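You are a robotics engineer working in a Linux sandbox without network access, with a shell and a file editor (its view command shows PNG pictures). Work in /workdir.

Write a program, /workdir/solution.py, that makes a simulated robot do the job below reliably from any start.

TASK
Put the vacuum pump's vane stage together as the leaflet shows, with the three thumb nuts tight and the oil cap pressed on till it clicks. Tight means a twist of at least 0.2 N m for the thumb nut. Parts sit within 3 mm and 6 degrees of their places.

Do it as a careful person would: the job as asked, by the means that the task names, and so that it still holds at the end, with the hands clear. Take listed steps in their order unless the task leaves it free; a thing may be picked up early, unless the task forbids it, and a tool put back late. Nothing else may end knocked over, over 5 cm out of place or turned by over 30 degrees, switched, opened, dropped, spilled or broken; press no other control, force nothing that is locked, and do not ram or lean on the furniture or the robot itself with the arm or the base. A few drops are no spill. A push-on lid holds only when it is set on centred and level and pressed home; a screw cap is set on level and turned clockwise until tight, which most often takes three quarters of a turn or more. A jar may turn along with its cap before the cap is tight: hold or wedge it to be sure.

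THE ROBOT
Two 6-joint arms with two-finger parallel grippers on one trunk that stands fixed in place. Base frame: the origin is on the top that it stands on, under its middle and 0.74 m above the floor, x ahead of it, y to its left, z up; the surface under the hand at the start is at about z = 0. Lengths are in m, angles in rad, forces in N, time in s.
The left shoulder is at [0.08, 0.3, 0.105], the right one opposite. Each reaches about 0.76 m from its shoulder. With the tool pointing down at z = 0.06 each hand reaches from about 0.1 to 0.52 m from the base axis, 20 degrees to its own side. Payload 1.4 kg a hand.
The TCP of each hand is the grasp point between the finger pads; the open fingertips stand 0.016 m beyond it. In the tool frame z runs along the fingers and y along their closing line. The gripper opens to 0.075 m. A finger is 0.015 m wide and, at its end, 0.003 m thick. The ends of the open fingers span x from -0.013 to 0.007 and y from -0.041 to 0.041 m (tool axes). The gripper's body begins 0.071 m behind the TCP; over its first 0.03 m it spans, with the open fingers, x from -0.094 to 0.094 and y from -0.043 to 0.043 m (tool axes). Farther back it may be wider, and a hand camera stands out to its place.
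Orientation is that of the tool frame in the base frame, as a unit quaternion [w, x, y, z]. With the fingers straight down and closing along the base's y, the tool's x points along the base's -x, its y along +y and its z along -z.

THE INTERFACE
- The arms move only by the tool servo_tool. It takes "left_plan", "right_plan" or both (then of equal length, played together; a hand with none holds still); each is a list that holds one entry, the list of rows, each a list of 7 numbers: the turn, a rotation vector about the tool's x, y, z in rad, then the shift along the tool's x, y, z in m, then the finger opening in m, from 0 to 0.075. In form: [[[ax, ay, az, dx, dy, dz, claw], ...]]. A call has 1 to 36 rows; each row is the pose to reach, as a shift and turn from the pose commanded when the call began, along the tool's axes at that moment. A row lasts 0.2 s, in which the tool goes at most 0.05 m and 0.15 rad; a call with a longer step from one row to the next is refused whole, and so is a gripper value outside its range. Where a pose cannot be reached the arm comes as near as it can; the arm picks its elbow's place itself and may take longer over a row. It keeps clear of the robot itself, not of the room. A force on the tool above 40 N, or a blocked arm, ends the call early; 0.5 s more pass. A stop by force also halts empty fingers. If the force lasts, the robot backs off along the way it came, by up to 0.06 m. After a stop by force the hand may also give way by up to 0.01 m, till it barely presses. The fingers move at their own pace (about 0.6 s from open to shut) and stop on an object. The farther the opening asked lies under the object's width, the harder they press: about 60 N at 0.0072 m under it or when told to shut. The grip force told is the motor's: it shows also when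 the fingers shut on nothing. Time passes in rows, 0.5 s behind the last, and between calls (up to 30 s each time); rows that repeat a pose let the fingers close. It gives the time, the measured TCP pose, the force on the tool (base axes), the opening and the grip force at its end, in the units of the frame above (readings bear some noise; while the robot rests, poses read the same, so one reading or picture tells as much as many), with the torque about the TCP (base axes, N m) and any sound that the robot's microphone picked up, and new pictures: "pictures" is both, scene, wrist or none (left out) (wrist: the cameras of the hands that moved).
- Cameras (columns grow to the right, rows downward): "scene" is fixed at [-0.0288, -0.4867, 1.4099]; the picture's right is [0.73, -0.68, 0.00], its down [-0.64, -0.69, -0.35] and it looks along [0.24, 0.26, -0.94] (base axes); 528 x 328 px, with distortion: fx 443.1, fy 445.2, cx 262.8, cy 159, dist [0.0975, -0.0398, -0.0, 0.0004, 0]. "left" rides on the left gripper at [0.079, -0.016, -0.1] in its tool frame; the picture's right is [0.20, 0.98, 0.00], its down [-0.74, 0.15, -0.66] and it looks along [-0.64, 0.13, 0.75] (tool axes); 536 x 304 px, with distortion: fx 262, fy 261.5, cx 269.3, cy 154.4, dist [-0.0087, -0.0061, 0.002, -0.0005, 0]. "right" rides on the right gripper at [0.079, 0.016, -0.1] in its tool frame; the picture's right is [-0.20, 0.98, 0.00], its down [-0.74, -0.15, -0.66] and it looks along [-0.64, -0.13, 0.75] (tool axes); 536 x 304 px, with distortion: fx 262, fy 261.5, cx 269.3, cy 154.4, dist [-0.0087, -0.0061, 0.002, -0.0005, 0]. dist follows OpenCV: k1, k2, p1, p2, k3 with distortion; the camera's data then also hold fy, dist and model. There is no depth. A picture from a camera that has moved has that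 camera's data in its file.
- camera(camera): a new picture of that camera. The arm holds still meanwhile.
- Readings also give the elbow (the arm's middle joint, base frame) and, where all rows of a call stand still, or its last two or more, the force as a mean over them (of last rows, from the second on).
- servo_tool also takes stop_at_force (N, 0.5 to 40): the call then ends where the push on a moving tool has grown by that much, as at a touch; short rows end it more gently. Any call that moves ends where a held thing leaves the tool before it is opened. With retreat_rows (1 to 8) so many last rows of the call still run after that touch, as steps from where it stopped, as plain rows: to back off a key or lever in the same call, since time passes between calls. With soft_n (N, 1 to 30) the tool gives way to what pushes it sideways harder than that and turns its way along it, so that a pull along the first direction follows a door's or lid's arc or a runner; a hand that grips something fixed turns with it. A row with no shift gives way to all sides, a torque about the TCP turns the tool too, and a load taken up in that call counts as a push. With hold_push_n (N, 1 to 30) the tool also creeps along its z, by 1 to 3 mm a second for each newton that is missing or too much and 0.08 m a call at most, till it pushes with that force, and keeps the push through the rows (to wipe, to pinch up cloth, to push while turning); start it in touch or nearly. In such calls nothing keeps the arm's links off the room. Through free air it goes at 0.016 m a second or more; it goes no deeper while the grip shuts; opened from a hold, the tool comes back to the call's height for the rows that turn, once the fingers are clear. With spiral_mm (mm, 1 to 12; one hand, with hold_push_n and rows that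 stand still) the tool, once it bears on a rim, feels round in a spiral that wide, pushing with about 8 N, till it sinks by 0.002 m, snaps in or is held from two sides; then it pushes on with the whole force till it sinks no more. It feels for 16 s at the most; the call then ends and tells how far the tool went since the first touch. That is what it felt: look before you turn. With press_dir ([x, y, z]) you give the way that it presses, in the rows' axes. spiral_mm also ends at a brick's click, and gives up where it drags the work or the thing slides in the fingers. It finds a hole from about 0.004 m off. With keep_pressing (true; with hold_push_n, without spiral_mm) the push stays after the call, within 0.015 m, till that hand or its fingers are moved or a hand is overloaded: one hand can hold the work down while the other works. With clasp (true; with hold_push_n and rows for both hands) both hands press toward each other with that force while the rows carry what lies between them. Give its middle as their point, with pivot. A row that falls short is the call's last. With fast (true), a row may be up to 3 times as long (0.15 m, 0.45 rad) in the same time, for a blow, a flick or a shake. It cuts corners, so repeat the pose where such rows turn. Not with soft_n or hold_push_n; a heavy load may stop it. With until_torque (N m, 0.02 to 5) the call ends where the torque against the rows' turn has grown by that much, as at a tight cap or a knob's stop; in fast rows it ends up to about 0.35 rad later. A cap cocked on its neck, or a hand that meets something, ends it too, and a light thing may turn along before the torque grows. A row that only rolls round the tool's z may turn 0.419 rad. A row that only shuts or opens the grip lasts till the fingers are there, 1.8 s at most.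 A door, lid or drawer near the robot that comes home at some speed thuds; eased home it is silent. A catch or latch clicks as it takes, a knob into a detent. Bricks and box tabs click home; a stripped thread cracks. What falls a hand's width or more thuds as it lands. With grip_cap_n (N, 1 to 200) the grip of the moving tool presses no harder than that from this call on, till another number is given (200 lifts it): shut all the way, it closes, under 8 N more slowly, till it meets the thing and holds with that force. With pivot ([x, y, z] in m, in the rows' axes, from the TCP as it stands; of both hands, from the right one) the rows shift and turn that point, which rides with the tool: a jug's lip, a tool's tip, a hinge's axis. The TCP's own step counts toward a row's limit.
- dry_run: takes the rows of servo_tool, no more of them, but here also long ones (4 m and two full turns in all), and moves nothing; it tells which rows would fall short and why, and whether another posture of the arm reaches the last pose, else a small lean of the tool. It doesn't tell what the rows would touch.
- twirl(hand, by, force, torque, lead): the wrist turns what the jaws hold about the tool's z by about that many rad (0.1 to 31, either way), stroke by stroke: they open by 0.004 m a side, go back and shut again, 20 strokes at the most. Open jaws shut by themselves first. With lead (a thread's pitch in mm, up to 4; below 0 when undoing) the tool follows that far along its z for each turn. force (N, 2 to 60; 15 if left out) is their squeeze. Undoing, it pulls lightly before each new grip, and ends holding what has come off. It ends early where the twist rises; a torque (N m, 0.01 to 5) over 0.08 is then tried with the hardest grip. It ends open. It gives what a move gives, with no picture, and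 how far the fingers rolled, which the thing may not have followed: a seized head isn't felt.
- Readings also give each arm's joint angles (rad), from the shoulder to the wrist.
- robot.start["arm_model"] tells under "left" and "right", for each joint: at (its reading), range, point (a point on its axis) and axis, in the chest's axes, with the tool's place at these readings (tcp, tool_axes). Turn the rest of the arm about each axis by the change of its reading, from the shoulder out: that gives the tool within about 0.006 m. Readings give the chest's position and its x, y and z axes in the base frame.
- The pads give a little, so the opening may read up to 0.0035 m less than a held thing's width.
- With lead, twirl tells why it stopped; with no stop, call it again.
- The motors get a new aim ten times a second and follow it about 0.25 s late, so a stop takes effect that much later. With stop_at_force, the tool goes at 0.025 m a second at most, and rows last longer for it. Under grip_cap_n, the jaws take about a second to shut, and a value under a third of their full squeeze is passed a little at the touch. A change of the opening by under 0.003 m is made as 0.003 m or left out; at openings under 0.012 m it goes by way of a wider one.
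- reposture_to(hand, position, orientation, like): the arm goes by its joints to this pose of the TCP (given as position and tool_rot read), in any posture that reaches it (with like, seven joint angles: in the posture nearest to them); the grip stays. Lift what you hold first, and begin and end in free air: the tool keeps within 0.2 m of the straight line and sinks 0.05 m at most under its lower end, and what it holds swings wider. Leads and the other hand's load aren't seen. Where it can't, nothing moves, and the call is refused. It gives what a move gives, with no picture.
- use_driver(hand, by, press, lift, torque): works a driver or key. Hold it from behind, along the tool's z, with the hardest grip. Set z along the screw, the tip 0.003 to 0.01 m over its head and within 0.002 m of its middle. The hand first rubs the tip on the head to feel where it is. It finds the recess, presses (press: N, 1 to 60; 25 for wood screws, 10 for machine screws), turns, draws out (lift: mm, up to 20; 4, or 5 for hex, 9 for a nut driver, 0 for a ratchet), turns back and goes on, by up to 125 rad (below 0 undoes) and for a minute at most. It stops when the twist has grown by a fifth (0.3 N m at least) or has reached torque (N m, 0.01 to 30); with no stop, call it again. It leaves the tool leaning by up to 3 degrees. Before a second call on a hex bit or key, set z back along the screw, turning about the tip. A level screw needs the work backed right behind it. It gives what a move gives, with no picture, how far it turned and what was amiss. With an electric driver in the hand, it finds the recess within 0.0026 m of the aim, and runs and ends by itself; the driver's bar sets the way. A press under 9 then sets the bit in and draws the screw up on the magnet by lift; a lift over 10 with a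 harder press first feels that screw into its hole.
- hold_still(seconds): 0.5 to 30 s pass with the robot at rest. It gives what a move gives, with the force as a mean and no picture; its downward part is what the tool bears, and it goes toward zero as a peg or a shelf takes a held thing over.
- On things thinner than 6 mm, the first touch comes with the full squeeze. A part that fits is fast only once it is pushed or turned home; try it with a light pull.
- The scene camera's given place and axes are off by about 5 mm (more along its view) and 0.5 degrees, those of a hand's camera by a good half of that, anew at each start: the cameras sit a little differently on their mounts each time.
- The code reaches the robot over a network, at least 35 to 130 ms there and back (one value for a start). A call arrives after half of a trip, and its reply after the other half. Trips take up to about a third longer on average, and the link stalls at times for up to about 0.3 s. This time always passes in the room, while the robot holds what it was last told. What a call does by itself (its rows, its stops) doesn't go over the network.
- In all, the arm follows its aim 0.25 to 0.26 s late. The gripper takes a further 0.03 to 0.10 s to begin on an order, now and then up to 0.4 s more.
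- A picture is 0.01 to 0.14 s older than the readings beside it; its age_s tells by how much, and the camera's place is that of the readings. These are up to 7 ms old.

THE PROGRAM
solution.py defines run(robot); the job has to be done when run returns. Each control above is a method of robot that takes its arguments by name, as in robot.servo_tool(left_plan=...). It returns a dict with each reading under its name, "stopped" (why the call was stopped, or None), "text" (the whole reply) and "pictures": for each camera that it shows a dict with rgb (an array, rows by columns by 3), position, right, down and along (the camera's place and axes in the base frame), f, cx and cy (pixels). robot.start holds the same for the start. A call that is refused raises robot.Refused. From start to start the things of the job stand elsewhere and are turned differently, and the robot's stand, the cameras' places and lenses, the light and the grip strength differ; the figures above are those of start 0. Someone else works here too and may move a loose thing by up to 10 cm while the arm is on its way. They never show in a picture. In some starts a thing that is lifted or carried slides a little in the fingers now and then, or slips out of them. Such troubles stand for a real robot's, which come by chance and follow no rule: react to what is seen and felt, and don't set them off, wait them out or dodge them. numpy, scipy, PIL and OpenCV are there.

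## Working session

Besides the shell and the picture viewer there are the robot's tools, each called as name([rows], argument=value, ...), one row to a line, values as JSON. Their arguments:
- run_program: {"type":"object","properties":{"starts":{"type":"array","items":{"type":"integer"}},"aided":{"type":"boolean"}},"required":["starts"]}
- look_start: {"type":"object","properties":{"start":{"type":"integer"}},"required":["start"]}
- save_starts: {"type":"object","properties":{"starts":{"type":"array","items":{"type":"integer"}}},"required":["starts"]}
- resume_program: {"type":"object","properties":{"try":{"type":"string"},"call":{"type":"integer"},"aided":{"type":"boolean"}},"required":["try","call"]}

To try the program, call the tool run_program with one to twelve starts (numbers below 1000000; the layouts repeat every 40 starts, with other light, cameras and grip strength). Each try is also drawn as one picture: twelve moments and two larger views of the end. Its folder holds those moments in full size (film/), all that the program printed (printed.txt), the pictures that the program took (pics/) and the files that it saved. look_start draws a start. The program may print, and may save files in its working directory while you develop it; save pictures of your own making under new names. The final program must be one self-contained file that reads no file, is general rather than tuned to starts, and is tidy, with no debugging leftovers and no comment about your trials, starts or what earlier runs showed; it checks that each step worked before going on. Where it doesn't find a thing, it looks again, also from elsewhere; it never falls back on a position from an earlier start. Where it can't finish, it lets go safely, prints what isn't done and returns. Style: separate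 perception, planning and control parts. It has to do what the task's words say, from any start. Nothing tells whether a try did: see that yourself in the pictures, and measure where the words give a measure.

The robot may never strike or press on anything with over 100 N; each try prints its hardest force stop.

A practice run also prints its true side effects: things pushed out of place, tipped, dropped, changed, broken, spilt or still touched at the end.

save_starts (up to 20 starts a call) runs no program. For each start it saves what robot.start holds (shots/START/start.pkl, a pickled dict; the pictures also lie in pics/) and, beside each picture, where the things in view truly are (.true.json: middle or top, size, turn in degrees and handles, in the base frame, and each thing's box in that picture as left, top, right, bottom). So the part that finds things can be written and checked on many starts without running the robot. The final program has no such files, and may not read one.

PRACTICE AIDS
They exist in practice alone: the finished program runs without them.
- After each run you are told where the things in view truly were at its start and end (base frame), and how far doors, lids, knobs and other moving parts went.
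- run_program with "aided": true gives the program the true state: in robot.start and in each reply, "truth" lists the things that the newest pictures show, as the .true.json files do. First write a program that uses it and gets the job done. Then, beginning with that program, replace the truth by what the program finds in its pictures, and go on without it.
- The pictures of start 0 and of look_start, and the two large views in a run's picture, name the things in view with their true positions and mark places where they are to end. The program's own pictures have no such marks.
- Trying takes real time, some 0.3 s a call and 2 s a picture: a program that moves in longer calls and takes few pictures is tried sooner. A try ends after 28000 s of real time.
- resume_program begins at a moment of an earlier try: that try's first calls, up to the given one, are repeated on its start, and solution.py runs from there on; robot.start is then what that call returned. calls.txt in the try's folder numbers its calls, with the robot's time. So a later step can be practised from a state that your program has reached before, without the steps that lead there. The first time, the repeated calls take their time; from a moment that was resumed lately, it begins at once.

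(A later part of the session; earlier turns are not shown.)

```bash
cd /workdir && wc -l src/*.py && cat src/00_head.py src/01_trace.py src/10_geometry.py src/20_shapes.py src/25_kinds.py
```

```text
    28 src/00_head.py
     2 src/01_trace.py
   131 src/10_geometry.py
   288 src/20_shapes.py
   136 src/25_kinds.py
   373 src/30_perception.py
   261 src/35_world.py
   317 src/50_planning.py
   225 src/60_control.py
   431 src/70_job.py
  2192 total
"""Assembles the vane stage of a vacuum pump with two soft arms and their hand cameras.

The file has six parts: geometry and kinematics, the shapes of the things, perception,
planning, control, and the job itself. Lengths are in m unless a name says mm.
"""
import contextlib
import itertools

import cv2
import numpy as np
from scipy.spatial import ConvexHull
from scipy.spatial.transform import Rotation

MM = 1e-3
DEG = np.pi / 180
X, Y, Z = np.eye(3)


class Trouble(Exception):
    """A step did not work out."""


class Slip(Trouble):
    """A thing has left the fingers."""


class Impasse(Exception):
    """The job cannot be finished."""
def trace(*args):
    pass
# ======================================================================================
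# Geometry and kinematics
# ======================================================================================

def norm(v):
    return np.linalg.norm(v, axis=-1)


def unit(v):
    return v / np.maximum(norm(v), 1e-12)[..., None]


def skew(v):
    return np.array([[0, -v[2], v[1]], [v[2], 0, -v[0]], [-v[1], v[0], 0]])


def pose(rotation=np.eye(3), position=(0, 0, 0)):
    T = np.eye(4)
    T[:3, :3], T[:3, 3] = rotation, position
    return T


def shift(*position):
    return pose(position=np.ravel(position))


def spin(axis, angles):
    """The turn (or turns) about an axis through the origin, as 4 x 4 matrices."""
    K = np.zeros((4, 4))
    K[:3, :3] = skew(axis)
    a = np.asarray(angles, float)[..., None, None]
    return np.eye(4) + np.sin(a) * K + (1 - np.cos(a)) * (K @ K)


def twist(d):
    """The pose made of a rotation vector d[:3] and a shift d[3:]."""
    return pose(cv2.Rodrigues(np.array(d[:3], float))[0], d[3:])


def untwist(T):
    return np.r_[Rotation.from_matrix(T[:3, :3]).as_rotvec(), T[:3, 3]]


def inverse(T):
    return pose(T[:3, :3].T, -T[:3, :3].T @ T[:3, 3])


def apply(T, points):
    return points @ np.swapaxes(T[..., :3, :3], -1, -2) + T[..., None, :3, 3]


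def adjoint(T):
    """Carries a small twist from the frame T to the frame that T is given in."""
    A = np.zeros((6, 6))
    A[:3, :3] = A[3:, 3:] = T[:3, :3]
    A[3:, :3] = skew(T[:3, 3]) @ T[:3, :3]
    return A


def angle_between(a, b):
    return np.arccos(np.clip(np.sum(unit(a) * unit(b), axis=-1), -1, 1))


def yaw_of(T):
    return np.arctan2(T[1, 0] - T[0, 1], T[0, 0] + T[1, 1])


DOWN = pose(np.diag([-1.0, 1, -1]))
JOINT_LOW = np.array([-2.583, -1.536, 0.035, -1.536, 0.035, -2.059])
JOINT_HIGH = np.array([3.019, 2.059, 3.054, 1.536, 3.107, 2.059])


class Chain:
    """The nominal kinematics of one arm. Joint vectors and poses may come in stacks."""

    def __init__(self, side):
        self.side = side
        self.base = np.array([0.06, 0.3 * side, 0.105])
        self.points = self.base + np.array([[0, 0, 0], [0.02, 0, 0], [0.02, 0, 0.264], [-0.04, 0, 0.509],
                                            [-0.04, 0, 0.583], [-0.04, 0, 0.583]])
        self.axes = np.array([-side * Z, Y, Y, Y, -side * X, Y])
        self.rest = pose(np.c_[X, side * Z, -side * Y], self.points[5] + [0.044, -0.1663 * side, 0])

    def links(self, q):
        """The tool's pose, and a point on each joint's axis with its direction."""
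        T, points, axes = np.broadcast_to(np.eye(4), q.shape[:-1] + (4, 4)), [], []
        for j, (point, axis) in enumerate(zip(self.points, self.axes)):
            points.append(T[..., :3, :3] @ point + T[..., :3, 3])
            axes.append(T[..., :3, :3] @ axis)
            step = spin(axis, q[..., j])
            step[..., :3, 3] = point - step[..., :3, :3] @ point
            T = T @ step
        return T @ self.rest, np.stack(points, -2), np.stack(axes, -2)

    def tool(self, q):
        return self.links(q)[0]

    def jacobian(self, q, point):
        """Rows: the turn of the tool and the shift of a point that rides with it."""
        _, points, axes = self.links(q)
        return np.r_[axes.T, np.cross(axes, point - points).T]

    def lever(self, q, point):
        """The lever that a weight at a point of the tool has on each joint."""
        T, points, axes = self.links(q)
        return (np.cross(apply(T, np.array([point])) - points, -Z) * axes).sum(-1)

    def joints(self, T):
        """The joint angles for a tool pose; NaN where the arm is too short."""
        x, z = T[..., :3, 0], T[..., :3, 2]
        wrist = T[..., :3, 3] - 0.1663 * z - 0.044 * x - self.base
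        azimuth = np.arctan2(wrist[..., 1], wrist[..., 0])
        out = np.stack([np.cos(azimuth), np.sin(azimuth), 0 * azimuth], -1)
        lean = np.arctan2((z * out).sum(-1), z[..., 2]) % (2 * np.pi)
        swing = np.arccos(np.clip(-self.side * (z * np.cross(Z, out)).sum(-1), -1, 1))
        a = (wrist * out).sum(-1) - 0.02 - 0.074 * np.sin(lean)
        b = wrist[..., 2] - 0.074 * np.cos(lean)
        upper, lower = 0.264, np.hypot(0.06, 0.245)
        cosine = (a * a + b * b - upper ** 2 - lower ** 2) / (2 * upper * lower)
        bend = np.arccos(np.where(abs(cosine) < 1, cosine, np.nan))
        shoulder = np.arctan2(a, b) - np.arctan2(lower * np.sin(bend), upper + lower * np.cos(bend))
        elbow = bend + np.arctan2(0.06, 0.245)
        unrolled = np.cos(lean)[..., None] * out - np.sin(lean)[..., None] * Z
        roll = np.arctan2((x * np.cross(z, unrolled)).sum(-1), (x * unrolled).sum(-1))
        return np.stack([-self.side * azimuth, shoulder, elbow, lean - shoulder - elbow, swing,
                         -self.side * roll], -1)


def joint_margin(q):
    """How far the joints are from the ends of their ranges; -1 for no solution."""
    return np.nan_to_num(np.minimum(q - JOINT_LOW, JOINT_HIGH - q).min(-1), nan=-1.0)
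# ======================================================================================
# Shapes: the solids and the visible edges of the things (given in mm, kept in m)
# ======================================================================================

class Hull:
    """A convex solid."""

    def __init__(self, corners):
        self.corners = np.array(corners, float)
        planes = np.unique(ConvexHull(self.corners).equations.round(7), axis=0)
        self.normals, self.offsets = planes[:, :3], planes[:, 3]

    def distance(self, points):
        return (points @ self.normals.T + self.offsets).max(-1)

    def hides(self, points, eye, grow):
        height = points @ self.normals.T + self.offsets - grow
        rate = (eye - points) @ self.normals.T
        crossing = -height / np.where(abs(rate) < 1e-12, 1e-12, rate)
        entry = np.where(rate <= -1e-12, crossing, 0).max(1)
        leave = np.where(rate > -1e-12, crossing, 1).min(1)
        return np.maximum(entry, 0) < np.minimum(leave, 1)


class Tube:
    """An upright cylinder, hollow if it has a bore."""

    def __init__(self, x, y, radius, bore, low, high):
        self.centre, self.radius, self.bore, self.low, self.high = np.array([x, y]), radius, bore, low, high
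        self.corners = np.array([[x + radius * np.cos(a), y + radius * np.sin(a), z]
                                 for a in np.arange(8) * np.pi / 4 for z in (low, high)])

    def distance(self, points):
        r = norm(points[..., :2] - self.centre)
        across = np.maximum(r - self.radius, self.bore - r) if self.bore else r - self.radius
        along = np.maximum(self.low - points[..., 2], points[..., 2] - self.high)
        return np.hypot(np.maximum(across, 0), np.maximum(along, 0)) + np.minimum(np.maximum(across, along), 0)

    def hides(self, points, eye, grow):
        ray = eye - points
        rise = np.where(abs(ray[:, 2]) < 1e-12, 1e-12, ray[:, 2])
        a, b = (self.low - grow - points[:, 2]) / rise, (self.high + grow - points[:, 2]) / rise
        entry, leave = np.maximum(np.minimum(a, b), 0), np.minimum(np.maximum(a, b), 1)
        start, way = points[:, :2] - self.centre, ray[:, :2]
        nearest = np.clip(-(start * way).sum(1) / np.maximum((way * way).sum(1), 1e-12), entry, leave)
        r_near, r_in, r_out = (norm(start + t[:, None] * way) for t in (nearest, entry, leave))
        in_wall = np.maximum(r_in, r_out) > self.bore - grow if self.bore else True
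        return (entry < leave) & (r_near < self.radius + grow) & in_wall


class Shape:
    """Solids, sharp edges (as points 1 mm apart), and what shows only against the background: the
    sides of upright cylinders, and the far half of their rounded rims."""

    def __init__(self):
        self.solids, self.sides, self.rounded = [], [], []
        self.points, self.tangents = np.zeros((0, 3)), np.zeros((0, 3))

    def add_edge(self, points, tangents):
        self.points = np.r_[self.points, points * MM]
        self.tangents = np.r_[self.tangents, tangents]

    def line(self, *corners):
        for a, b in zip(np.array(corners[:-1], float), np.array(corners[1:], float)):
            t = np.arange(0.75, norm(b - a) - 0.5, 1.0)[:, None]
            self.add_edge(a + t * unit(b - a), np.tile(unit(b - a), (len(t), 1)))

    def rectangle(self, x0, x1, y0, y1, z):
        self.line((x0, y0, z), (x1, y0, z), (x1, y1, z), (x0, y1, z), (x0, y0, z))

    def circle(self, x, y, z, radius, outside=()):
        """A level circle, less its arcs that lie inside the discs (x, y, radius)."""
        a = np.linspace(0, 2 * np.pi, int(2 * np.pi * radius), endpoint=False)
        points = np.c_[x + radius * np.cos(a), y + radius * np.sin(a), z + 0 * a]
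        keep = np.ones(len(a), bool)
        for disc in outside:
            keep &= norm(points[:, :2] - disc[:2]) > disc[2] - 0.01
        self.add_edge(points[keep], np.c_[-np.sin(a), np.cos(a), 0 * a][keep])

    def block(self, x0, x1, y0, y1, z0, z1, top=True, uprights=True, foot=False):
        self.solids.append(Hull(np.array(list(itertools.product((x0, x1), (y0, y1), (z0, z1)))) * MM))
        for z in [z1] * top + [z0] * foot:
            self.rectangle(x0, x1, y0, y1, z)
        for x, y in itertools.product((x0, x1), (y0, y1)) if uprights else ():
            self.line((x, y, z0), (x, y, z1))

    def cylinder(self, x, y, radius, z0, z1, bore=0.0, top=True, foot=False, sides=True, outside=()):
        self.solids.append(Tube(*np.array([x, y, radius, bore, z0, z1]) * MM))
        for z in [z1] * top + [z0] * foot:
            self.circle(x, y, z, radius, outside)
        if sides:
            self.sides.append(self.solids[-1])

    def finish(self):
        self.corners = np.concatenate([solid.corners for solid in self.solids])
        self.middle = (self.corners.min(0) + self.corners.max(0)) / 2
        self.radius = norm(self.corners - self.middle).max()
        self.skin = np.r_[self.corners, self.points[::8]]
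        return self

    def edges(self, eye):
        """Edge points and their directions as seen from eye, whether hidden or not."""
        points, tangents = [self.points], [self.tangents]
        for tube in self.sides:
            away = eye[:2] - tube.centre
            spread = np.arccos(min(1.0, tube.radius / max(norm(away), 1e-9)))
            z = np.arange(tube.low + 0.75 * MM, tube.high - 0.5 * MM, MM)
            for a in np.arctan2(away[1], away[0]) + np.array([-spread, spread]):
                rim = tube.centre + tube.radius * np.array([np.cos(a), np.sin(a)])
                points.append(np.c_[np.tile(rim, (len(z), 1)), z])
                tangents.append(np.tile(Z, (len(z), 1)))
            if tube in self.rounded:
                a = np.arctan2(away[1], away[0]) + np.arange(spread, 2 * np.pi - spread, MM / tube.radius)
                points.append(np.c_[tube.centre + tube.radius * np.c_[np.cos(a), np.sin(a)], tube.high + 0 * a])
                tangents.append(np.c_[-np.sin(a), np.cos(a), 0 * a])
        return np.concatenate(points), np.concatenate(tangents)

    def hides(self, points, eye, grow):
        hidden = np.zeros(len(points), bool)
        for solid in self.solids:
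            hidden |= solid.hides(points, eye, grow)
        return hidden

    def distance(self, points):
        return np.min([solid.distance(points) for solid in self.solids], axis=0)

    def lowest(self, T):
        return apply(T, self.corners)[:, 2].min()


def on_bolt_circle(*degrees):
    return [(47.0 * np.cos(a * DEG), 47.0 * np.sin(a * DEG)) for a in degrees]


STUDS = on_bolt_circle(0, 120, 240)
DOWELS = on_bolt_circle(60, 300)
SHAFT = (-3.0, 0.0)
PLATE_MM, STUD_MM, STAGE_MM, COVER_MM = 52.0, 51.0, 28.0, 8.5
PIN_PLACES = [(0, -22, 4), (0, 22, 4)]
VANE_PLACES = [(0, y, 4) for y in (-57, -19, 19, 57)]


def pump_shape():
    """The origin is the middle of the bolt circle, on top of the plate."""
    s = Shape()
    s.block(-61, 61, -62, 62, -15.3, 0, foot=True)
    s.block(-59.5, 59.5, -60.7, 60.7, -44.3, -15.3, top=False)
    s.block(-65, 65, -88, 88, -PLATE_MM, -44.3, uprights=False)
    s.block(SHAFT[0] - 4.6, SHAFT[0] + 4.6, -4.6, 4.6, 0, 24.5)
    for x, y in itertools.product((-55, 55), (-76, 76)):
        s.cylinder(x, y, 6.5, -44.3, -39, top=False, sides=False)
    for x, y in STUDS:
        s.cylinder(x, y, 3.9, 0, STUD_MM)
    for x, y in DOWELS:
        s.circle(x, y, 0, 4.77)
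    return s.finish()


def lugged_disc(s, radius, bore, height, lugs, lug_radius, hole_radius):
    discs = [(0, 0, radius)] + [(x, y, lug_radius) for x, y in lugs]
    s.cylinder(0, 0, radius, 0, height, bore=bore, foot=True, outside=discs)
    for x, y in lugs:
        s.cylinder(x, y, lug_radius, 0, height, foot=True, outside=discs)
        s.circle(x, y, height, hole_radius)


def ring_shape():
    s = Shape()
    lugged_disc(s, 38.1, 30.3, STAGE_MM, STUDS + DOWELS, 10.15, 4.9)
    s.circle(0, 0, STAGE_MM, 30.3)
    s.circle(0, 0, 0, 30.3)
    return s.finish()


def cover_shape():
    s = Shape()
    lugged_disc(s, 38.2, 0, COVER_MM, STUDS, 10.8, 4.5)
    s.cylinder(0, 0, 13, COVER_MM, 23.2, foot=True)
    s.cylinder(0, 0, 5.9, 23.2, 31, foot=True)
    return s.finish()


def rotor_shape():
    s = Shape()
    s.cylinder(0, 0, 26, 0, STAGE_MM, foot=True)
    for z, other in ((0, STAGE_MM), (STAGE_MM, 0)):
        s.rectangle(-5.23, 5.23, -5.23, 5.23, z)
        y = 3.29 * np.sign(z - other)
        for quarter in spin(Z, np.arange(4) * np.pi / 2):
            s.line(*apply(quarter, np.array([[25.8, -y, z], [9.7, -y, z], [9.7, y, z], [25.8, y, z], [25.8, y, other]])))
    return s.finish()


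def pin_shape():
    s = Shape()
    s.cylinder(0, 0, 3.92, 0.8, 33, foot=True)
    s.circle(0, 0, 34, 3.1)
    return s.finish()


def vane_shape():
    s = Shape()
    s.block(-7.7, 7.7, -2.8, 2.8, 0, 27, foot=True)
    return s.finish()


def nut_shape():
    s = Shape()
    s.cylinder(0, 0, 8.5, 0, 11.3, top=False, foot=True)
    s.cylinder(0, 0, 13, 11.3, 22, top=False, foot=True)
    s.circle(0, 0, 22, 12.4)
    s.circle(0, 0, 22, 4.35)
    s.circle(0, 0, 0, 4.35)
    return s.finish()


def cap_shape():
    s = Shape()
    s.cylinder(0, 0, 11, 0, 14.6, top=False, foot=True)
    s.rounded.append(s.solids[0])
    s.cylinder(0, 0, 9.5, 14.6, 16, sides=False)
    return s.finish()


def rack_shape(width, length, height, foot_length):
    s = Shape()
    s.block(-width, width, -length, length, 4, height)
    s.block(-12, 12, -foot_length, foot_length, 0, 4, uprights=False)
    return s.finish()


def leaflet_shape():
    """A board that leans back on a prop."""
    s = Shape()
    s.solids.append(Hull(np.array([(x, y, z) for y in (-210, 210) for x, z in ((-96, 0), (96, 0), (96, 265))]) * MM))
    s.line((-96, -210, 1), (96, -210, 265), (96, 210, 265), (-96, 210, 1), (-96, -210, 1))
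    return s.finish()


# Levels of a finger from its tip backward: z, the x of its back edge, its thickness.
FINGER = np.array([[15, -6.7, 2.8], [-12.2, -29.8, 7.5], [-45, -61, 21], [-55, -94, 23.5], [-70, -94, 24.5]])
FINGER_FRONT = 5.7
FINGER_TIP = np.array([(x, 0, FINGER[0, 0]) for x in (FINGER_FRONT, FINGER[0, 1])]) * MM


def finger_shape(gap, camera_y):
    """Both fingers in the tool frame, with the edges that the hand's camera sees well."""
    s = Shape()
    for side in (-1, 1):
        def corner(x, y, z):
            return x, side * (gap / MM / 2 + y), z
        levels = [[corner(x, y, z) for x in (FINGER_FRONT, back) for y in (0, thick)] for z, back, thick in FINGER]
        s.solids += [Hull(np.array(a + b) * MM) for a, b in zip(levels, levels[1:])]
        tip = corner(5.52, 0, 14.96)
        s.line(tip, corner(5.52, 2.8, 14.96), corner(5.75, 7.52, -12.23), corner(5.94, 22.53, -48.66))
        if gap > 12 * MM and gap / 2 - side * camera_y > 4 * MM:
            s.line(tip, corner(-6.73, 0, 14.75), corner(-29.76, 0.78, -12), corner(-55.27, 2.67, -40))
    return s.finish()


def rod(start, end, radius, spacing):
    """Spheres (x, y, z, radius) along a line."""
    return [(*centre, radius) for centre in np.linspace(start, end, int(norm(np.subtract(end, start)) / spacing) + 2)]


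def hand_spheres(gap, camera_y):
    """Spheres in the tool frame that fill the fingers, the gripper and its camera."""
    spheres, y = [], gap / MM / 2
    for side in (-1, 1):
        for z in (13.5, 10, 6, 1, -5, -12, -20, -30, -42, -58):
            back, thick = (np.interp(-z, -FINGER[:, 0], FINGER[:, k]) for k in (1, 2))
            r = thick / 2
            spheres += rod((FINGER_FRONT - r, side * (y + r), z), (back + r, side * (y + r), z), r, max(2.4 * r, 7))
        spheres += rod((-46, side * (y + 12), -30), (-59, side * (y + 19), -45), 2, 15) + [(-92, side * (y + 21), -57, 2)]
    if gap < 0.022:  # too narrow a slot to let a stud pass
        spheres += rod((-18, 0, -2), (-58, 0, -46), 3, 8) + rod((-66, 0, -50), (-91, 0, -58), 3, 9)
    spheres += [(x, y, -86, 18) for x in (-78, -44, -10) for y in (-48, -16, 16, 48)]
    spheres += rod((28, 0, -102), (80, 1.2 * camera_y / MM, -112), 26, 30) + rod((-44, 0, -125), (-44, 0, -166), 40, 50)
    return np.array(spheres) * MM


def guard_spheres(camera_y):
    """Spheres in the tool frame that the robot keeps clear of its own body, whatever the opening."""
    spheres = rod((50, 0.8 * camera_y / MM, -103), (84, 1.15 * camera_y / MM, -115), 29, 20)
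    spheres += rod((0, -57, -63), (0, 57, -63), 25, 25) + rod((-89, 0, -78), (-78, 0, -221), 24, 25)
    for side in (-1, 1):
        spheres += rod((-1, 37 * side, 3), (-87, 55 * side, -67), 24, 20) + rod((3, 53 * side, -34), (-47, 60 * side, -67), 20, 25)
    return np.array(spheres) * MM
ALL_ROUND = np.arange(0, 360, 15)
PITCHES = (-38, -30, -20, -10, 0, 10, 20, 30, 40, 50)
SWEEP = 0.019  # how far off its middle the wide open fingers may come down on a small thing
SLANTS = (-90, -70, -55, -45, -40, 45, 50, 60, 70, 80, 90)


def pinches(yaws, width, floor, top, at=(0, 0), cost=0.0, pitches=PITCHES, wall=False):
    """Ways to pinch a thing from above between two heights: (tool pose in the thing, width, cost).
    The fingers close level, across the yaw, and may lean about their closing line. On a curved
    wall the middle of the pads, which widen backward, goes to the given spot."""
    found = []
    for yaw, pitch in itertools.product(np.asarray(yaws) * DEG, np.asarray(pitches) * DEG):
        beyond = ((top - floor) / 2 - FINGER_FRONT * abs(np.sin(pitch))) / np.cos(pitch)
        aside = wall * (top - floor) / 2 * np.tan(40 * DEG - pitch)
        tool = (shift(np.array([*at, (top + floor) / 2]) * MM) @ spin(Z, yaw) @ shift(-aside * MM, 0, 0)
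                @ spin(Y, -pitch) @ DOWN @ shift(0, 0, (beyond - FINGER[0, 0]) * MM))
        found.append((tool, width * MM, cost))
    return found


def slanted_pinches(yaws, width, floor, depth):
    """Pinches that suit a thing both standing and lying, and so can turn it from one to the other. The
    fingertips reach down its axis to the floor, and past the axis by the depth."""
    found = []
    for yaw, pitch in itertools.product(np.asarray(yaws) * DEG, SLANTS):
        tool, side = spin(Y, -pitch * DEG) @ DOWN, np.sign(pitch)
        x, _, z = apply(tool, FINGER_TIP).T
        found.append((spin(Z, yaw) @ shift(side * (depth * MM - max(side * x)), 0, floor * MM - min(z)) @ tool, width * MM, 3.0))
    return found


def end_pinches(length, radius, floor, roll=0):
    """Pinches on the two ends of a lying thing."""
    lying = shift(0, 0, radius * MM) @ spin(X, np.pi / 2) @ spin(Z, roll * DEG) @ shift(0, 0, -length / 2 * MM)
    return [(inverse(lying) @ tool, width, 4.0) for tool, width, _ in pinches((0, 180), length, floor, 2 * radius, pitches=(-20, 0, 20, 40))]


def from_below(grips, height):
    """The same grips from the other end of a thing."""
    return [(shift(0, 0, height * MM) @ spin(X, np.pi) @ tool, width, cost + 1) for tool, width, cost in grips]


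def any_colour(r, g, b):
    return r >= 0


def brass(r, g, b):
    return (g > 1.18 * b) & (r > g) & (g > 0.7 * r)


def red(r, g, b):
    return r > 1.3 * g


def brown(r, g, b):
    return r > 1.16 * g


def glinting(r, g, b):
    """Thin streaks that are brighter than what lies beside them."""
    return g > 1.15 * cv2.morphologyEx(g, cv2.MORPH_OPEN, np.ones((13, 13)))


class Kind:
    """A kind of thing.
    turns: the turns about its axis that change nothing. Each of them repeats the given grips.
    sweeps: grips that may also begin off its middle, so that the fingers draw it out of a tight spot.
    falls: the tilts and rolls in which it may lie after a fall; reversible: its two ends are alike.
    crowns: the places on top where to press it. weight: in kg.
    proof, colour, spots: what a find must show: a share of its outline, and a colour at some spots
    (or not that colour, if it is plain)."""

    def __init__(self, name, shape, turns=(0,), grips=(), sweeps=(), falls=(), reversible=False, crowns=((0, 0),),
                 weight=0.0, proof=0.7, colour=any_colour, spots=None, plain=False):
        self.name, self.shape, self.reversible, self.weight = name, shape, reversible, weight
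        self.turns, self.round = spin(Z, np.asarray(turns) * DEG), len(turns) > 4
        grips = [(*grip, 0.0) for grip in grips]
        grips += [(tool, width, cost + 6, aside) for tool, width, cost in sweeps for aside in (-SWEEP, SWEEP)]
        self.grips = np.array([turn @ grip[0] for turn in self.turns for grip in grips])
        self.widths, self.costs, self.asides = (np.tile([grip[k] for grip in grips], len(turns)) for k in (1, 2, 3))
        self.rests = [self.resting(tilt * DEG, roll * DEG) for tilt, roll in [(0, 0), *falls]]
        self.crowns = np.array([(x * MM, y * MM, shape.corners[:, 2].max()) for x, y in crowns])
        around = shape.middle + 0.4 * shape.radius * np.array(list(itertools.product((-1, 0, 1), repeat=3)))
        self.proof, self.colour, self.plain = proof, colour, plain
        self.spots = around if spots is None else np.array(spots) * MM

    def resting(self, tilt, roll):
        """Its pose on a level top."""
        T = spin(X, tilt) @ spin(Z, roll) @ shift(-self.shape.middle * Z)
        return shift(0, 0, -self.shape.lowest(T)) @ T

    def yaws(self, rest):
        """The yaws in which it looks different when it rests so. A reversible thing lies top toward the robot."""
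        if abs(rest[2, 2]) < 0.99:
            return -np.arange(0, np.pi if self.reversible else 2 * np.pi, 3.5 * MM / self.shape.radius)
        return np.zeros(1) if self.round else np.arange(0, 2 * np.pi / len(self.turns), 4.5 * MM / self.shape.radius)


def both_ends(grips, height):
    return grips + from_below(grips, height)


LEAFLET = Kind("leaflet", leaflet_shape(), proof=0.92)
PUMP = Kind("pump base", pump_shape(), proof=0.75)
PIN_RACK = Kind("pin rack", rack_shape(15, 38, 14.8, 60), (0, 180), proof=0.82, colour=brown,
                spots=[(0, -19, 20), (0, 19, 20)], plain=True)
VANE_RACK = Kind("vane rack", rack_shape(16, 74, 12.5, 94), (0, 180), proof=0.74, colour=brown,
                 spots=np.add(VANE_PLACES, (0, 0, 20)))
PIN = Kind("dowel pin", pin_shape(), ALL_ROUND, falls=[(90, 0)], reversible=True,
           proof=0.74, colour=glinting, spots=[(0, 0, z) for z in range(4, 31, 2)],
           grips=pinches([0], 8, 19, 34) + both_ends(slanted_pinches([0], 8, 15, 2.9), 34) + end_pinches(34, 4, 1.1))
ROTOR = Kind("rotor", rotor_shape(), (0, 90, 180, 270), crowns=[(11, 11), (-11, -11)], weight=0.3,
             falls=[(90, roll) for roll in (0, 22, 45, 68)], reversible=True,
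             grips=pinches((30, 45, 60), 52, 10, 28) + both_ends(slanted_pinches((30, 60), 52, 8, 9), 28))
RING = Kind("stator ring", ring_shape(), crowns=[(30, 17), (0, 34), (-34, 0), (0, -34), (30, -17)], weight=0.5, grips=[
    grip for a in (30, 90, 150, 165, 180, 195, 210, 270, 330)
    for grip in pinches((a - 90, a + 90), 11, 15, 28, 32.9 * np.array([np.cos(a * DEG), np.sin(a * DEG)]), wall=True)])
VANE = Kind("vane", vane_shape(), (0, 180), falls=[(90, 0), (90, 90)], reversible=True,
            colour=brown, spots=[(0, 0, 9), (0, 0, 18)],
            grips=pinches([0], 5.6, 17, 27) + pinches([90], 15.4, 17, 27, cost=1.5)
            + end_pinches(27, 2.8, 1.1) + end_pinches(27, 7.7, 3, roll=90)
            + both_ends(slanted_pinches([0], 5.6, 14.5, 6) + slanted_pinches([90], 15.4, 14.5, 1.8), 27))
COVER = Kind("end cover", cover_shape(), (0, 120, 240), weight=0.13, grips=pinches(range(0, 120, 15), 27.5, 11, 23))
NUT = Kind("thumb nut", nut_shape(), ALL_ROUND, falls=[(90, 0), (68.3, 0), (180, 0)], colour=brass,
           grips=pinches([0], 26, 9, 22) + slanted_pinches([0], 26, 9, 8) + end_pinches(22, 13, 5)
           + from_below(pinches([0], 26, 2, 11) + slanted_pinches([0], 26, 2, 8), 22),
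           sweeps=pinches([0], 26, 11, 22, pitches=PITCHES[:4]))
CAP = Kind("oil cap", cap_shape(), ALL_ROUND, falls=[(90, 0), (180, 0)], colour=red,
           grips=both_ends(pinches([0], 22, 4, 16) + slanted_pinches([0], 22, 4, 7), 16) + end_pinches(16, 11, 4),
           sweeps=pinches([0], 22, 6, 16, pitches=PITCHES[:4]))
NUT_STEP = 5 * DEG
NUT_SWEEPS = [np.array([grip[0] for grip in pinches(np.arange(720, 0, -NUT_STEP / DEG), 26, 9, 22, pitches=[pitch])])
              for pitch in (15, 25, 5, 35)]
NUT_OPENING = 0.042
FINGERTIPS = np.array([grip[0] for grip in pinches(ALL_ROUND, 0, 0, 0, pitches=(0, 10, 20, 30))])
CONTENTS = {PIN_RACK: (PIN, PIN_PLACES), VANE_RACK: (VANE, VANE_PLACES)}
```

```bash
cd /workdir && cat src/50_planning.py
```

```text
# ======================================================================================
# Planning: free space, routes, and the choice of arm and grip
# ======================================================================================

def stand_shape():
    """The mast between the arms, and their feet."""
    s = Shape()
    s.cylinder(0, 0, 20, 0, 700)
    s.cylinder(0, 0, 36, 0, 60)
    for y in (-300, 300):
        s.cylinder(60, y, 28, 0, 130)
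        s.solids.append(Hull([np.array([60 + r * np.cos(a), y + r * np.sin(a) + 71 * np.sign(np.sin(a)), z]) * MM
                              for a in np.arange(1, 16, 2) * np.pi / 8 for r, z in ((25, 0), (25, 48), (12, 64))]))
    return s.finish()


STAND = stand_shape()
PARKED = np.array([-0.8, -0.25, 1.55, 1.4, np.pi / 2, 0])
HAND_BULK = np.array([[0, 0, -0.03], [-0.04, 0, -0.09], [0.04, 0, -0.09]])
EASY_LOW = np.maximum(JOINT_LOW, [-2.3, -0.5, 0.55, -2, 0.5, -3])
NATURAL_DOWN = unit(np.array([0.176, 0, 1]))  # in the tool frame, as the hand works best leaning a little
APPROACH = 0.03  # the height from which the fingers come down on a thing


class Seat:
    """A place for a thing, in the frame of the thing that takes it. Heights count from that place: the
    thing meets the first rim at mouth, and the fingers let go at release. push is in N."""

    def __init__(self, kind, parent, local, mouth=0.0, release=0.0, push=0.0):
        self.kind, self.parent, self.local, self.push = kind, parent, local, push
        self.mouth, self.release, self.entry = mouth * MM, release * MM, (mouth + 16) * MM
        self.thing, self.done = None, False

    def pose(self, height=0.0):
        return shift(0, 0, height) @ (np.eye(4) if self.parent is None else self.parent.pose()) @ self.local

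    def offset(self, thing):
        """The turn and shift from the seat to the thing along the base's axes, less the turn that a round
        thing doesn't show."""
        T = inverse(self.pose()) @ thing.pose()
        return np.kron(np.eye(2), self.pose()[:3, :3]) @ untwist(T @ spin(Z, -yaw_of(T)) if thing.kind.round else T)


def ease(q):
    """Like joint_margin, but it also keeps the arm from folding onto itself or stretching straight."""
    return np.minimum(joint_margin(q), np.nan_to_num((q - EASY_LOW).min(-1), nan=-1.0))


def is_parked(hand):
    return abs(hand.q - PARKED).max() < 0.1


def between(waypoints, step=0.03):
    """Joint vectors along straight lines through the waypoints, the first one included."""
    parts = [np.asarray(waypoints[:1])]
    for a, b in zip(waypoints, waypoints[1:]):
        parts.append(np.linspace(a, b, int(abs((b - a) * [1, 1, 1, 0.7, 0.6, 0.4]).max() / step) + 2)[1:])
    return np.concatenate(parts)


class Planner:
    def __init__(self, world):
        self.world, self.random = world, np.random.default_rng(0)

    @staticmethod
    def link_spheres(points):
        """Spheres along the upper arm, the forearm and the wrist."""
        centres = [points[..., a, :] + t * (points[..., a + 1, :] - points[..., a, :])
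                   for a, ts in ((1, (0.25, 0.5, 0.75, 1)), (2, (0.25, 0.5, 0.75, 1)), (3, (1,))) for t in ts]
        return np.stack(centres, -2), np.full(len(centres), 0.045)

    @staticmethod
    def with_load(hand, spheres, ignore, pad):
        """Some spheres of a hand, and more on the skin of what it holds."""
        if hand.held is None or hand.held is ignore:
            return spheres
        skin = apply(hand.held.local, hand.held.shape.skin)
        return np.r_[spheres, np.c_[skin, np.full(len(skin), pad)]]

    def elbow_room(self, hand, q, ignore=None):
        """The least distance of the hand from its own upper arm, and of both from the stand."""
        T, points, _ = hand.chain.links(q)
        guard = self.with_load(hand, guard_spheres(hand.camera_y), ignore, 0.015)
        centres, upper_arm = apply(T, guard[:, :3]), np.linspace(points[:, 1], points[:, 2], 14, axis=1)
        distance = np.minimum(norm(centres[:, :, None] - upper_arm[:, None]).min(2) - 0.03, STAND.distance(centres))
        links, radii = self.link_spheres(points)
        return np.minimum((distance - guard[:, 3]).min(1), (STAND.solids[0].distance(links) - radii).min(1))

    def clearance(self, hand, q, gap, ignore=None, alone=False, table=True):
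        """The least distance of the arm and its load from the table, the things and the other arm."""
        T, points, _ = hand.chain.links(q + hand.error(q))
        own, (links, link_radii) = self.with_load(hand, hand_spheres(gap, hand.camera_y), ignore, 0), self.link_spheres(points)
        centres, radii = np.concatenate([apply(T, own[:, :3]), links[:, 3:]], 1), np.r_[own[:, 3], link_radii[3:]]
        least = (centres[..., 2] - radii).min(1) if table else np.ones(len(q))
        for other in () if alone else set(self.world.hands.values()) - {hand}:
            T_other, points, _ = other.chain.links(other.q)
            bulk = np.r_[self.link_spheres(points)[0], apply(T_other, HAND_BULK)]
            least = np.minimum(least, (norm(centres[:, :, None] - bulk) - radii[:, None] - 0.075).min((1, 2)))
        for thing in self.world.things:
            if thing is not hand.held and thing is not ignore:
                local = apply(inverse(thing.pose()), centres)
                near = norm(local - thing.shape.middle) - radii < thing.shape.radius + 0.03
                if near.any():
                    distance = np.ones(near.shape)
                    distance[near] = thing.shape.distance(local[near])
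                    least = np.minimum(least, (distance - radii).min(1))
        return least

    @staticmethod
    def raised(hand, q, height):
        """The joints with the tool lifted by shoulder and elbow alone."""
        q = q.copy()
        for _ in range(4):
            J = hand.chain.jacobian(q, hand.chain.tool(q)[:3, 3])[3:, 1:3]
            q[1:3] += np.linalg.solve(J.T @ J + 1e-3 * np.eye(2), J.T @ Z * height / 4)
        return np.clip(q, EASY_LOW + 0.03, JOINT_HIGH - 0.03)

    def is_free(self, hand, path, gap, care):
        """Whether the path keeps its distance from all else, or near its ends no less than there."""
        tcp = hand.chain.tool(path)[:, :3, 3]
        leeway = [0.2 * care * np.maximum(norm(tcp - tcp[k]) - 0.03, 0) - 0.002 / care for k in (0, -1)]

        def enough(room, wanted):
            return (room >= np.minimum(care * wanted, np.minimum(room[0] + leeway[0], room[-1] + leeway[1]))).all()
        return enough(self.elbow_room(hand, path), 0.025) and enough(self.clearance(hand, path, gap), 0.014)

    def route(self, hand, goal, gap):
        """A free path of joint vectors from where the arm is to the goal."""
        ways = [[self.raised(hand, hand.q + share * (goal - hand.q), h) for h in (0.03, 0.06, 0.1, 0.15)] for share in (0, 0.5, 1)]
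        detours = [[]] + [[via] for via in ways[0] + ways[1] + ways[2]] + [[a, b] for a in ways[0] + ways[1] for b in ways[2]]
        detours.sort(key=lambda vias: len(between([hand.q, *vias, goal])))
        for _ in range(60):
            via = self.raised(hand, (hand.q + goal) / 2 + self.random.normal(0, [0.4, 0.4, 0.3, 0.4, 0.2, 0.6]), 0.12)
            detours.append([ways[0][1]] * self.random.integers(2) + [via] + [ways[2][1]] * self.random.integers(2))
        for care, vias in itertools.product((1.0, 0.5), detours):
            path = between([hand.q, *vias, goal])
            if self.is_free(hand, path, gap, care):
                return path
        raise Trouble("there is no free way for the arm")

    def cost(self, hand, tools, rises, gap, ignore, least=-0.002, leeway=0.0):
        """How awkward each tool pose is, if the tool also has to reach the rises straight above it. It needs
        a least clearance; a leeway (in rad) lets it come nearer to the limits of joints and lean."""
        q = np.array([hand.joints_for(shift(0, 0, rise) @ tools) for rise in rises])
        margin, lean = ease(q).min(0), angle_between(tools[..., :3, :3] @ NATURAL_DOWN, -Z)
        cost, usable = np.full(margin.shape, np.inf), (margin > 0.07 - leeway) & (lean < 58 * DEG + leeway)
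        if usable.any():
            room = self.clearance(hand, q[0][usable], gap, ignore, alone=True)
            elbow_room = np.min([self.elbow_room(hand, level[usable], ignore) for level in q], axis=0)
            cost[usable] = np.where((room > least) & (elbow_room > least / 2 - 0.004),
                                    30 * np.maximum(0.25 - margin[usable], 0) ** 2 + 4000 * np.maximum(0.03 - elbow_room, 0) ** 2
                                    + 0.004 / (np.clip(room, 0, 0.012) + 0.001) - 3000 * np.minimum(room, 0) + lean[usable] ** 2, np.inf)
        return cost

    def grip_costs(self, hand, thing, seat=None):
        """The cost of each grip on a thing, where it is or in a seat. Rows: its turns; columns: its grips."""
        kind, cost = thing.kind, thing.kind.costs / 2
        T, rise, play = (seat.pose(seat.release), seat.entry - seat.release, 0.005) if seat else (thing.pose(), APPROACH, 0.007)
        if seat is None and hand in thing.barred:
            cost[thing.barred[hand]] = np.inf
        if kind.round:  # across its axis, the fingers can always close level
            cost[abs(kind.grips[:, :3, 1] @ T[2, :3]) > abs(kind.grips[:, 2, 1]) + 0.14] = np.inf
        for width, aside in np.unique(np.c_[kind.widths, kind.asides], axis=0):
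            same, aside = (kind.widths == width) & (kind.asides == aside), 0 if seat else aside
            cost[same] += self.cost(hand, T @ kind.grips[same] @ shift(0, aside, 0), (0, rise), width + 2 * abs(aside) + play,
                                    thing, 0.0 if seat else -0.002)
        return cost.reshape(len(kind.turns), -1)

    def grips(self, things, seat):
        """The ways to carry one of the things to a seat in one grip, best first: (thing, hand, grip index)."""
        options = []
        for hand in self.world.hands.values():
            picking = np.array([self.grip_costs(hand, thing) for thing in things])
            if np.isfinite(picking).any():
                cost = (picking + self.grip_costs(hand, things[0], seat).min(0)).reshape(len(things), -1)
                options += [(cost[i, k], things[i], hand, k) for i, k in np.argwhere(np.isfinite(cost))]
        return [option[1:] for option in sorted(options, key=lambda option: option[0])]

    def free_places(self, thing, near):
        """Places on the table with room for a thing, in the order of their detour on its way to a point."""
        places = np.mgrid[0.2:0.48:0.03, -0.5:0.51:0.03, 0:1].reshape(3, -1).T
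        room = np.minimum(STAND.distance(places + 0.003 * Z), self.world.distance(places + 0.003 * Z, but=thing))
        places = places[room > thing.shape.radius + 0.03]
        return places[np.argsort(norm(places - thing.middle()) + norm(places - near))]

    def spare_seat(self, thing, seat):
        """A free place on the table, standing or lying, that the thing can be brought to and from which it
        gets to its seat with the least fuss."""
        def holds(where):
            return np.concatenate([self.grip_costs(hand, thing, where).min(0) for hand in self.world.hands.values()])
        kind, held = thing.kind, isinstance(thing.parent, Hand)
        spares = [Seat(kind, None, shift(place) @ spin(Z, self.random.uniform(0, 2 * np.pi)) @ rest)
                  for place in self.free_places(thing, (seat or thing).pose()[:3, 3])[:80:2] for rest in kind.rests[:2]]
        there = np.array([holds(spare) for spare in spares])
        onward, transfer = (there + (holds(seat) if seat else 0)).min(1), (there[:, None] + there).min(2)
        for _ in range(2):
            onward = np.minimum(onward, (transfer + onward).min(1) + 3)
        total = onward + (0 if held else (there + holds(None)).min(1))
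        for k in np.argsort(total)[:np.isfinite(total).sum()]:
            if not held or self.best_turn(thing.parent, spares[k]) is not None:
                return spares[k]
        thing.barred = {}
        raise Trouble("there is no way to grip it")

    def fingertips_on(self, hand, thing):
        """The pose in the thing at which the shut fingertips touch the highest place of its top."""
        crown = thing.kind.crowns[apply(thing.pose(), thing.kind.crowns)[:, 2].argmax()]
        cost = self.cost(hand, thing.pose() @ shift(crown + 0.002 * Z) @ FINGERTIPS, (0, APPROACH), 0.0, thing)
        if np.isinf(cost.min()):
            raise Trouble("the fingertips cannot get on top of it")
        return shift(crown) @ FINGERTIPS[(cost + abs(FINGERTIPS[:, 2, 0])).argmin()]

    def viewpoint(self, hand, point, distance, unlike, axis):
        """A tool pose from which the camera sees a point well: from above, along an axis, and from
        another side than before. Where there is no room, it stays a little farther off."""
        yaw, pitch, farther = np.array(list(itertools.product(ALL_ROUND, PITCHES, (0, 0.025, 0.05)))).T
        tools = spin(Z, yaw * DEG) @ spin(Y, -pitch * DEG) @ DOWN
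        rays = tools[:, :3, :3] @ hand.camera.local[:3, :3] @ unit(np.array([0, -0.28, 1]))
        tools[:, :3, 3] = point - tools[:, :3, :3] @ hand.camera.local[:3, 3] - (distance + farther[:, None]) * rays
        cost = self.cost(hand, tools, (0,), 0.075, None, 0.035) + 80 * farther
        cost += angle_between(rays, -Z) ** 2 + 1.2 * (1 - (rays @ axis) ** 2)
        cost += 0.1 * np.nan_to_num(abs(hand.joints_for(tools) - hand.q).max(1))
        cost += 40 * np.maximum(tools[:, 0, 3] - 0.48, 0)  # other things may stand at the back of the bench
        for eye in unlike:
            cost += 3 * np.exp(-(angle_between(rays, point - eye) / 0.4) ** 2)
        return tools[cost.argmin()] if np.isfinite(cost.min()) else None

    def stroke(self, nut, seat):
        """A hand, and a long clockwise run of grips on a nut that it can sweep through, in the seat's frame."""
        options = []
        for grips, hand in itertools.product(NUT_SWEEPS, self.world.hands.values()):
            free = self.cost(hand, seat.pose() @ grips, (0, APPROACH), NUT_OPENING, nut, 0.003) < 2.5
            run = max(np.split(grips, np.flatnonzero(~free)), key=len)[1:]
            options.append((hand, run[max(0, len(run) - 36) // 2:][:36]))
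        hand, run = max(options, key=lambda option: min(len(option[1]), 30) - is_parked(option[0]))
        if len(run) < 6:
            raise Trouble("the fingers have no room to turn it")
        return hand, run

    def best_turn(self, hand, seat):
        """The turn in the seat that suits the hand that holds the thing; None if it is out of reach."""
        thing = hand.held
        tools = seat.pose(seat.release) @ thing.kind.turns @ inverse(thing.local)
        cost = self.cost(hand, tools, (0, seat.entry - seat.release), hand.gap + 0.005, thing, -0.003, leeway=0.07)
        return thing.kind.turns[cost.argmin()] if np.isfinite(cost.min()) else None


class Reach:
    """One way for a hand to take a thing: how wide it opens, the height from which it comes down, which
    is clear of all around, and the room that the fingers have on the way."""

    def __init__(self, planner, thing, hand, k):
        self.planner, self.thing, self.hand, self.k = planner, thing, hand, k
        plays = np.arange(0.002, 0.0081, 0.0015)
        gaps = np.minimum(thing.kind.widths[k] + 2 * (abs(thing.kind.asides[k]) + plays), 0.075)
        self.opening = gaps[np.minimum([self.room_at([0], gap)[0] for gap in gaps], plays).argmax()]
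        heights = np.arange(6) * APPROACH / 2
        rooms = self.room_at(heights, self.opening)
        best = 2 + np.minimum(rooms[2:], 0.012).argmax()
        self.height, self.room = heights[best], rooms[:best + 1].min()

    def pose(self, height=0.0):
        kind = self.thing.kind
        return shift(0, 0, height) @ self.thing.pose() @ kind.grips[self.k] @ shift(0, kind.asides[self.k], 0)

    def joints(self, heights):
        return self.hand.joints_for(np.array([self.pose(height) for height in heights]))

    def room_at(self, heights, gap):
        q = self.joints(heights)
        return np.where(ease(q) > 0, self.planner.clearance(self.hand, np.nan_to_num(q), gap, self.thing, alone=True, table=False), -1)


class Lookout:
    """Chooses from where to look for things: high postures in which the camera looks nearly straight down."""

    def __init__(self, world, planner):
        self.world, self.planner = world, planner
        cells = np.mgrid[0:0.7:0.025, -0.8:0.81:0.025, 0.02:0.03].reshape(3, -1).T
        reach = np.min([norm(cells - hand.chain.base) for hand in world.hands.values()], axis=0)
        self.cells = cells[(reach < 0.68) & (STAND.distance(cells) > 0.02)]
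        hand = world.hands["left"]
        q = planner.random.uniform([-1.9, -0.4, 1.0, 0.9, 0.7, -1.95], [0.9, 0.4, 2.0, 1.45, 2.4, 1.95], (30000, 6))
        tool = hand.chain.tool(q)
        self.postures = q[(abs(tool[:, 2, 3] - 0.32) < 0.05) & (tool[:, 1, 3] > 0.02)
                          & ((tool @ hand.camera.local)[:, 2, 2] < -0.85)][:400]

    @staticmethod
    def close_to(point):
        """The place where a thing was lost, and a ring of places to which it may have rolled."""
        ring = point + 0.15 * spin(Z, np.arange(7) * 2 * np.pi / 7)[:, :3, 0]
        return [point, *ring[in_work_area(ring)]]

    def expectation(self, near=None):
        """How likely each cell is to hold a missing thing: close to where it was, or among the others."""
        known = [thing.pose()[:2, 3] for thing in self.world.things if thing.parent is None]
        middle = np.mean([(0.3, 0.0)] * 2 + known, axis=0)
        likely = np.exp(-0.5 * norm((self.cells[:, :2] - middle) / [0.3, 0.4]) ** 2)
        return likely if near is None else likely + 200 * np.exp(-0.5 * (norm(self.cells - near) / 0.08) ** 2)

    def coverage(self, hand, q, kinds):
        """For each kind, posture and cell: how well a thing that stands there would show, from 0 to 1."""
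        cameras = hand.pose_at(q) @ hand.camera.local
        seen = (self.cells - cameras[:, None, :3, 3]) @ cameras[:, :3, :3]
        room, sharpness = room_in_view(seen), np.clip((0.66 - norm(seen)) / 0.16, 0, 1)
        return np.array([np.clip((room - min(kind.shape.radius, 0.07)) / 0.04 + 0.3, 0, 1) * sharpness for kind in kinds])

    def next_view(self, kinds, wanted):
        """The hand and posture that show most of the wanted cells for the least travel."""
        options = []
        for hand in self.world.hands.values():
            gain = np.einsum("kpc,kc->p", self.coverage(hand, self.postures, kinds), wanted)
            gain *= np.minimum(self.planner.clearance(hand, self.postures, 0.0, alone=True),
                               self.planner.elbow_room(hand, self.postures)) > 0.04
            gain /= 1 + 0.06 * abs(self.postures - hand.q).max(1) + 0.3 * is_parked(hand)
            options.append((gain.max(), hand, self.postures[gain.argmax()]))
        return max(options, key=lambda option: option[0])[1:]
```

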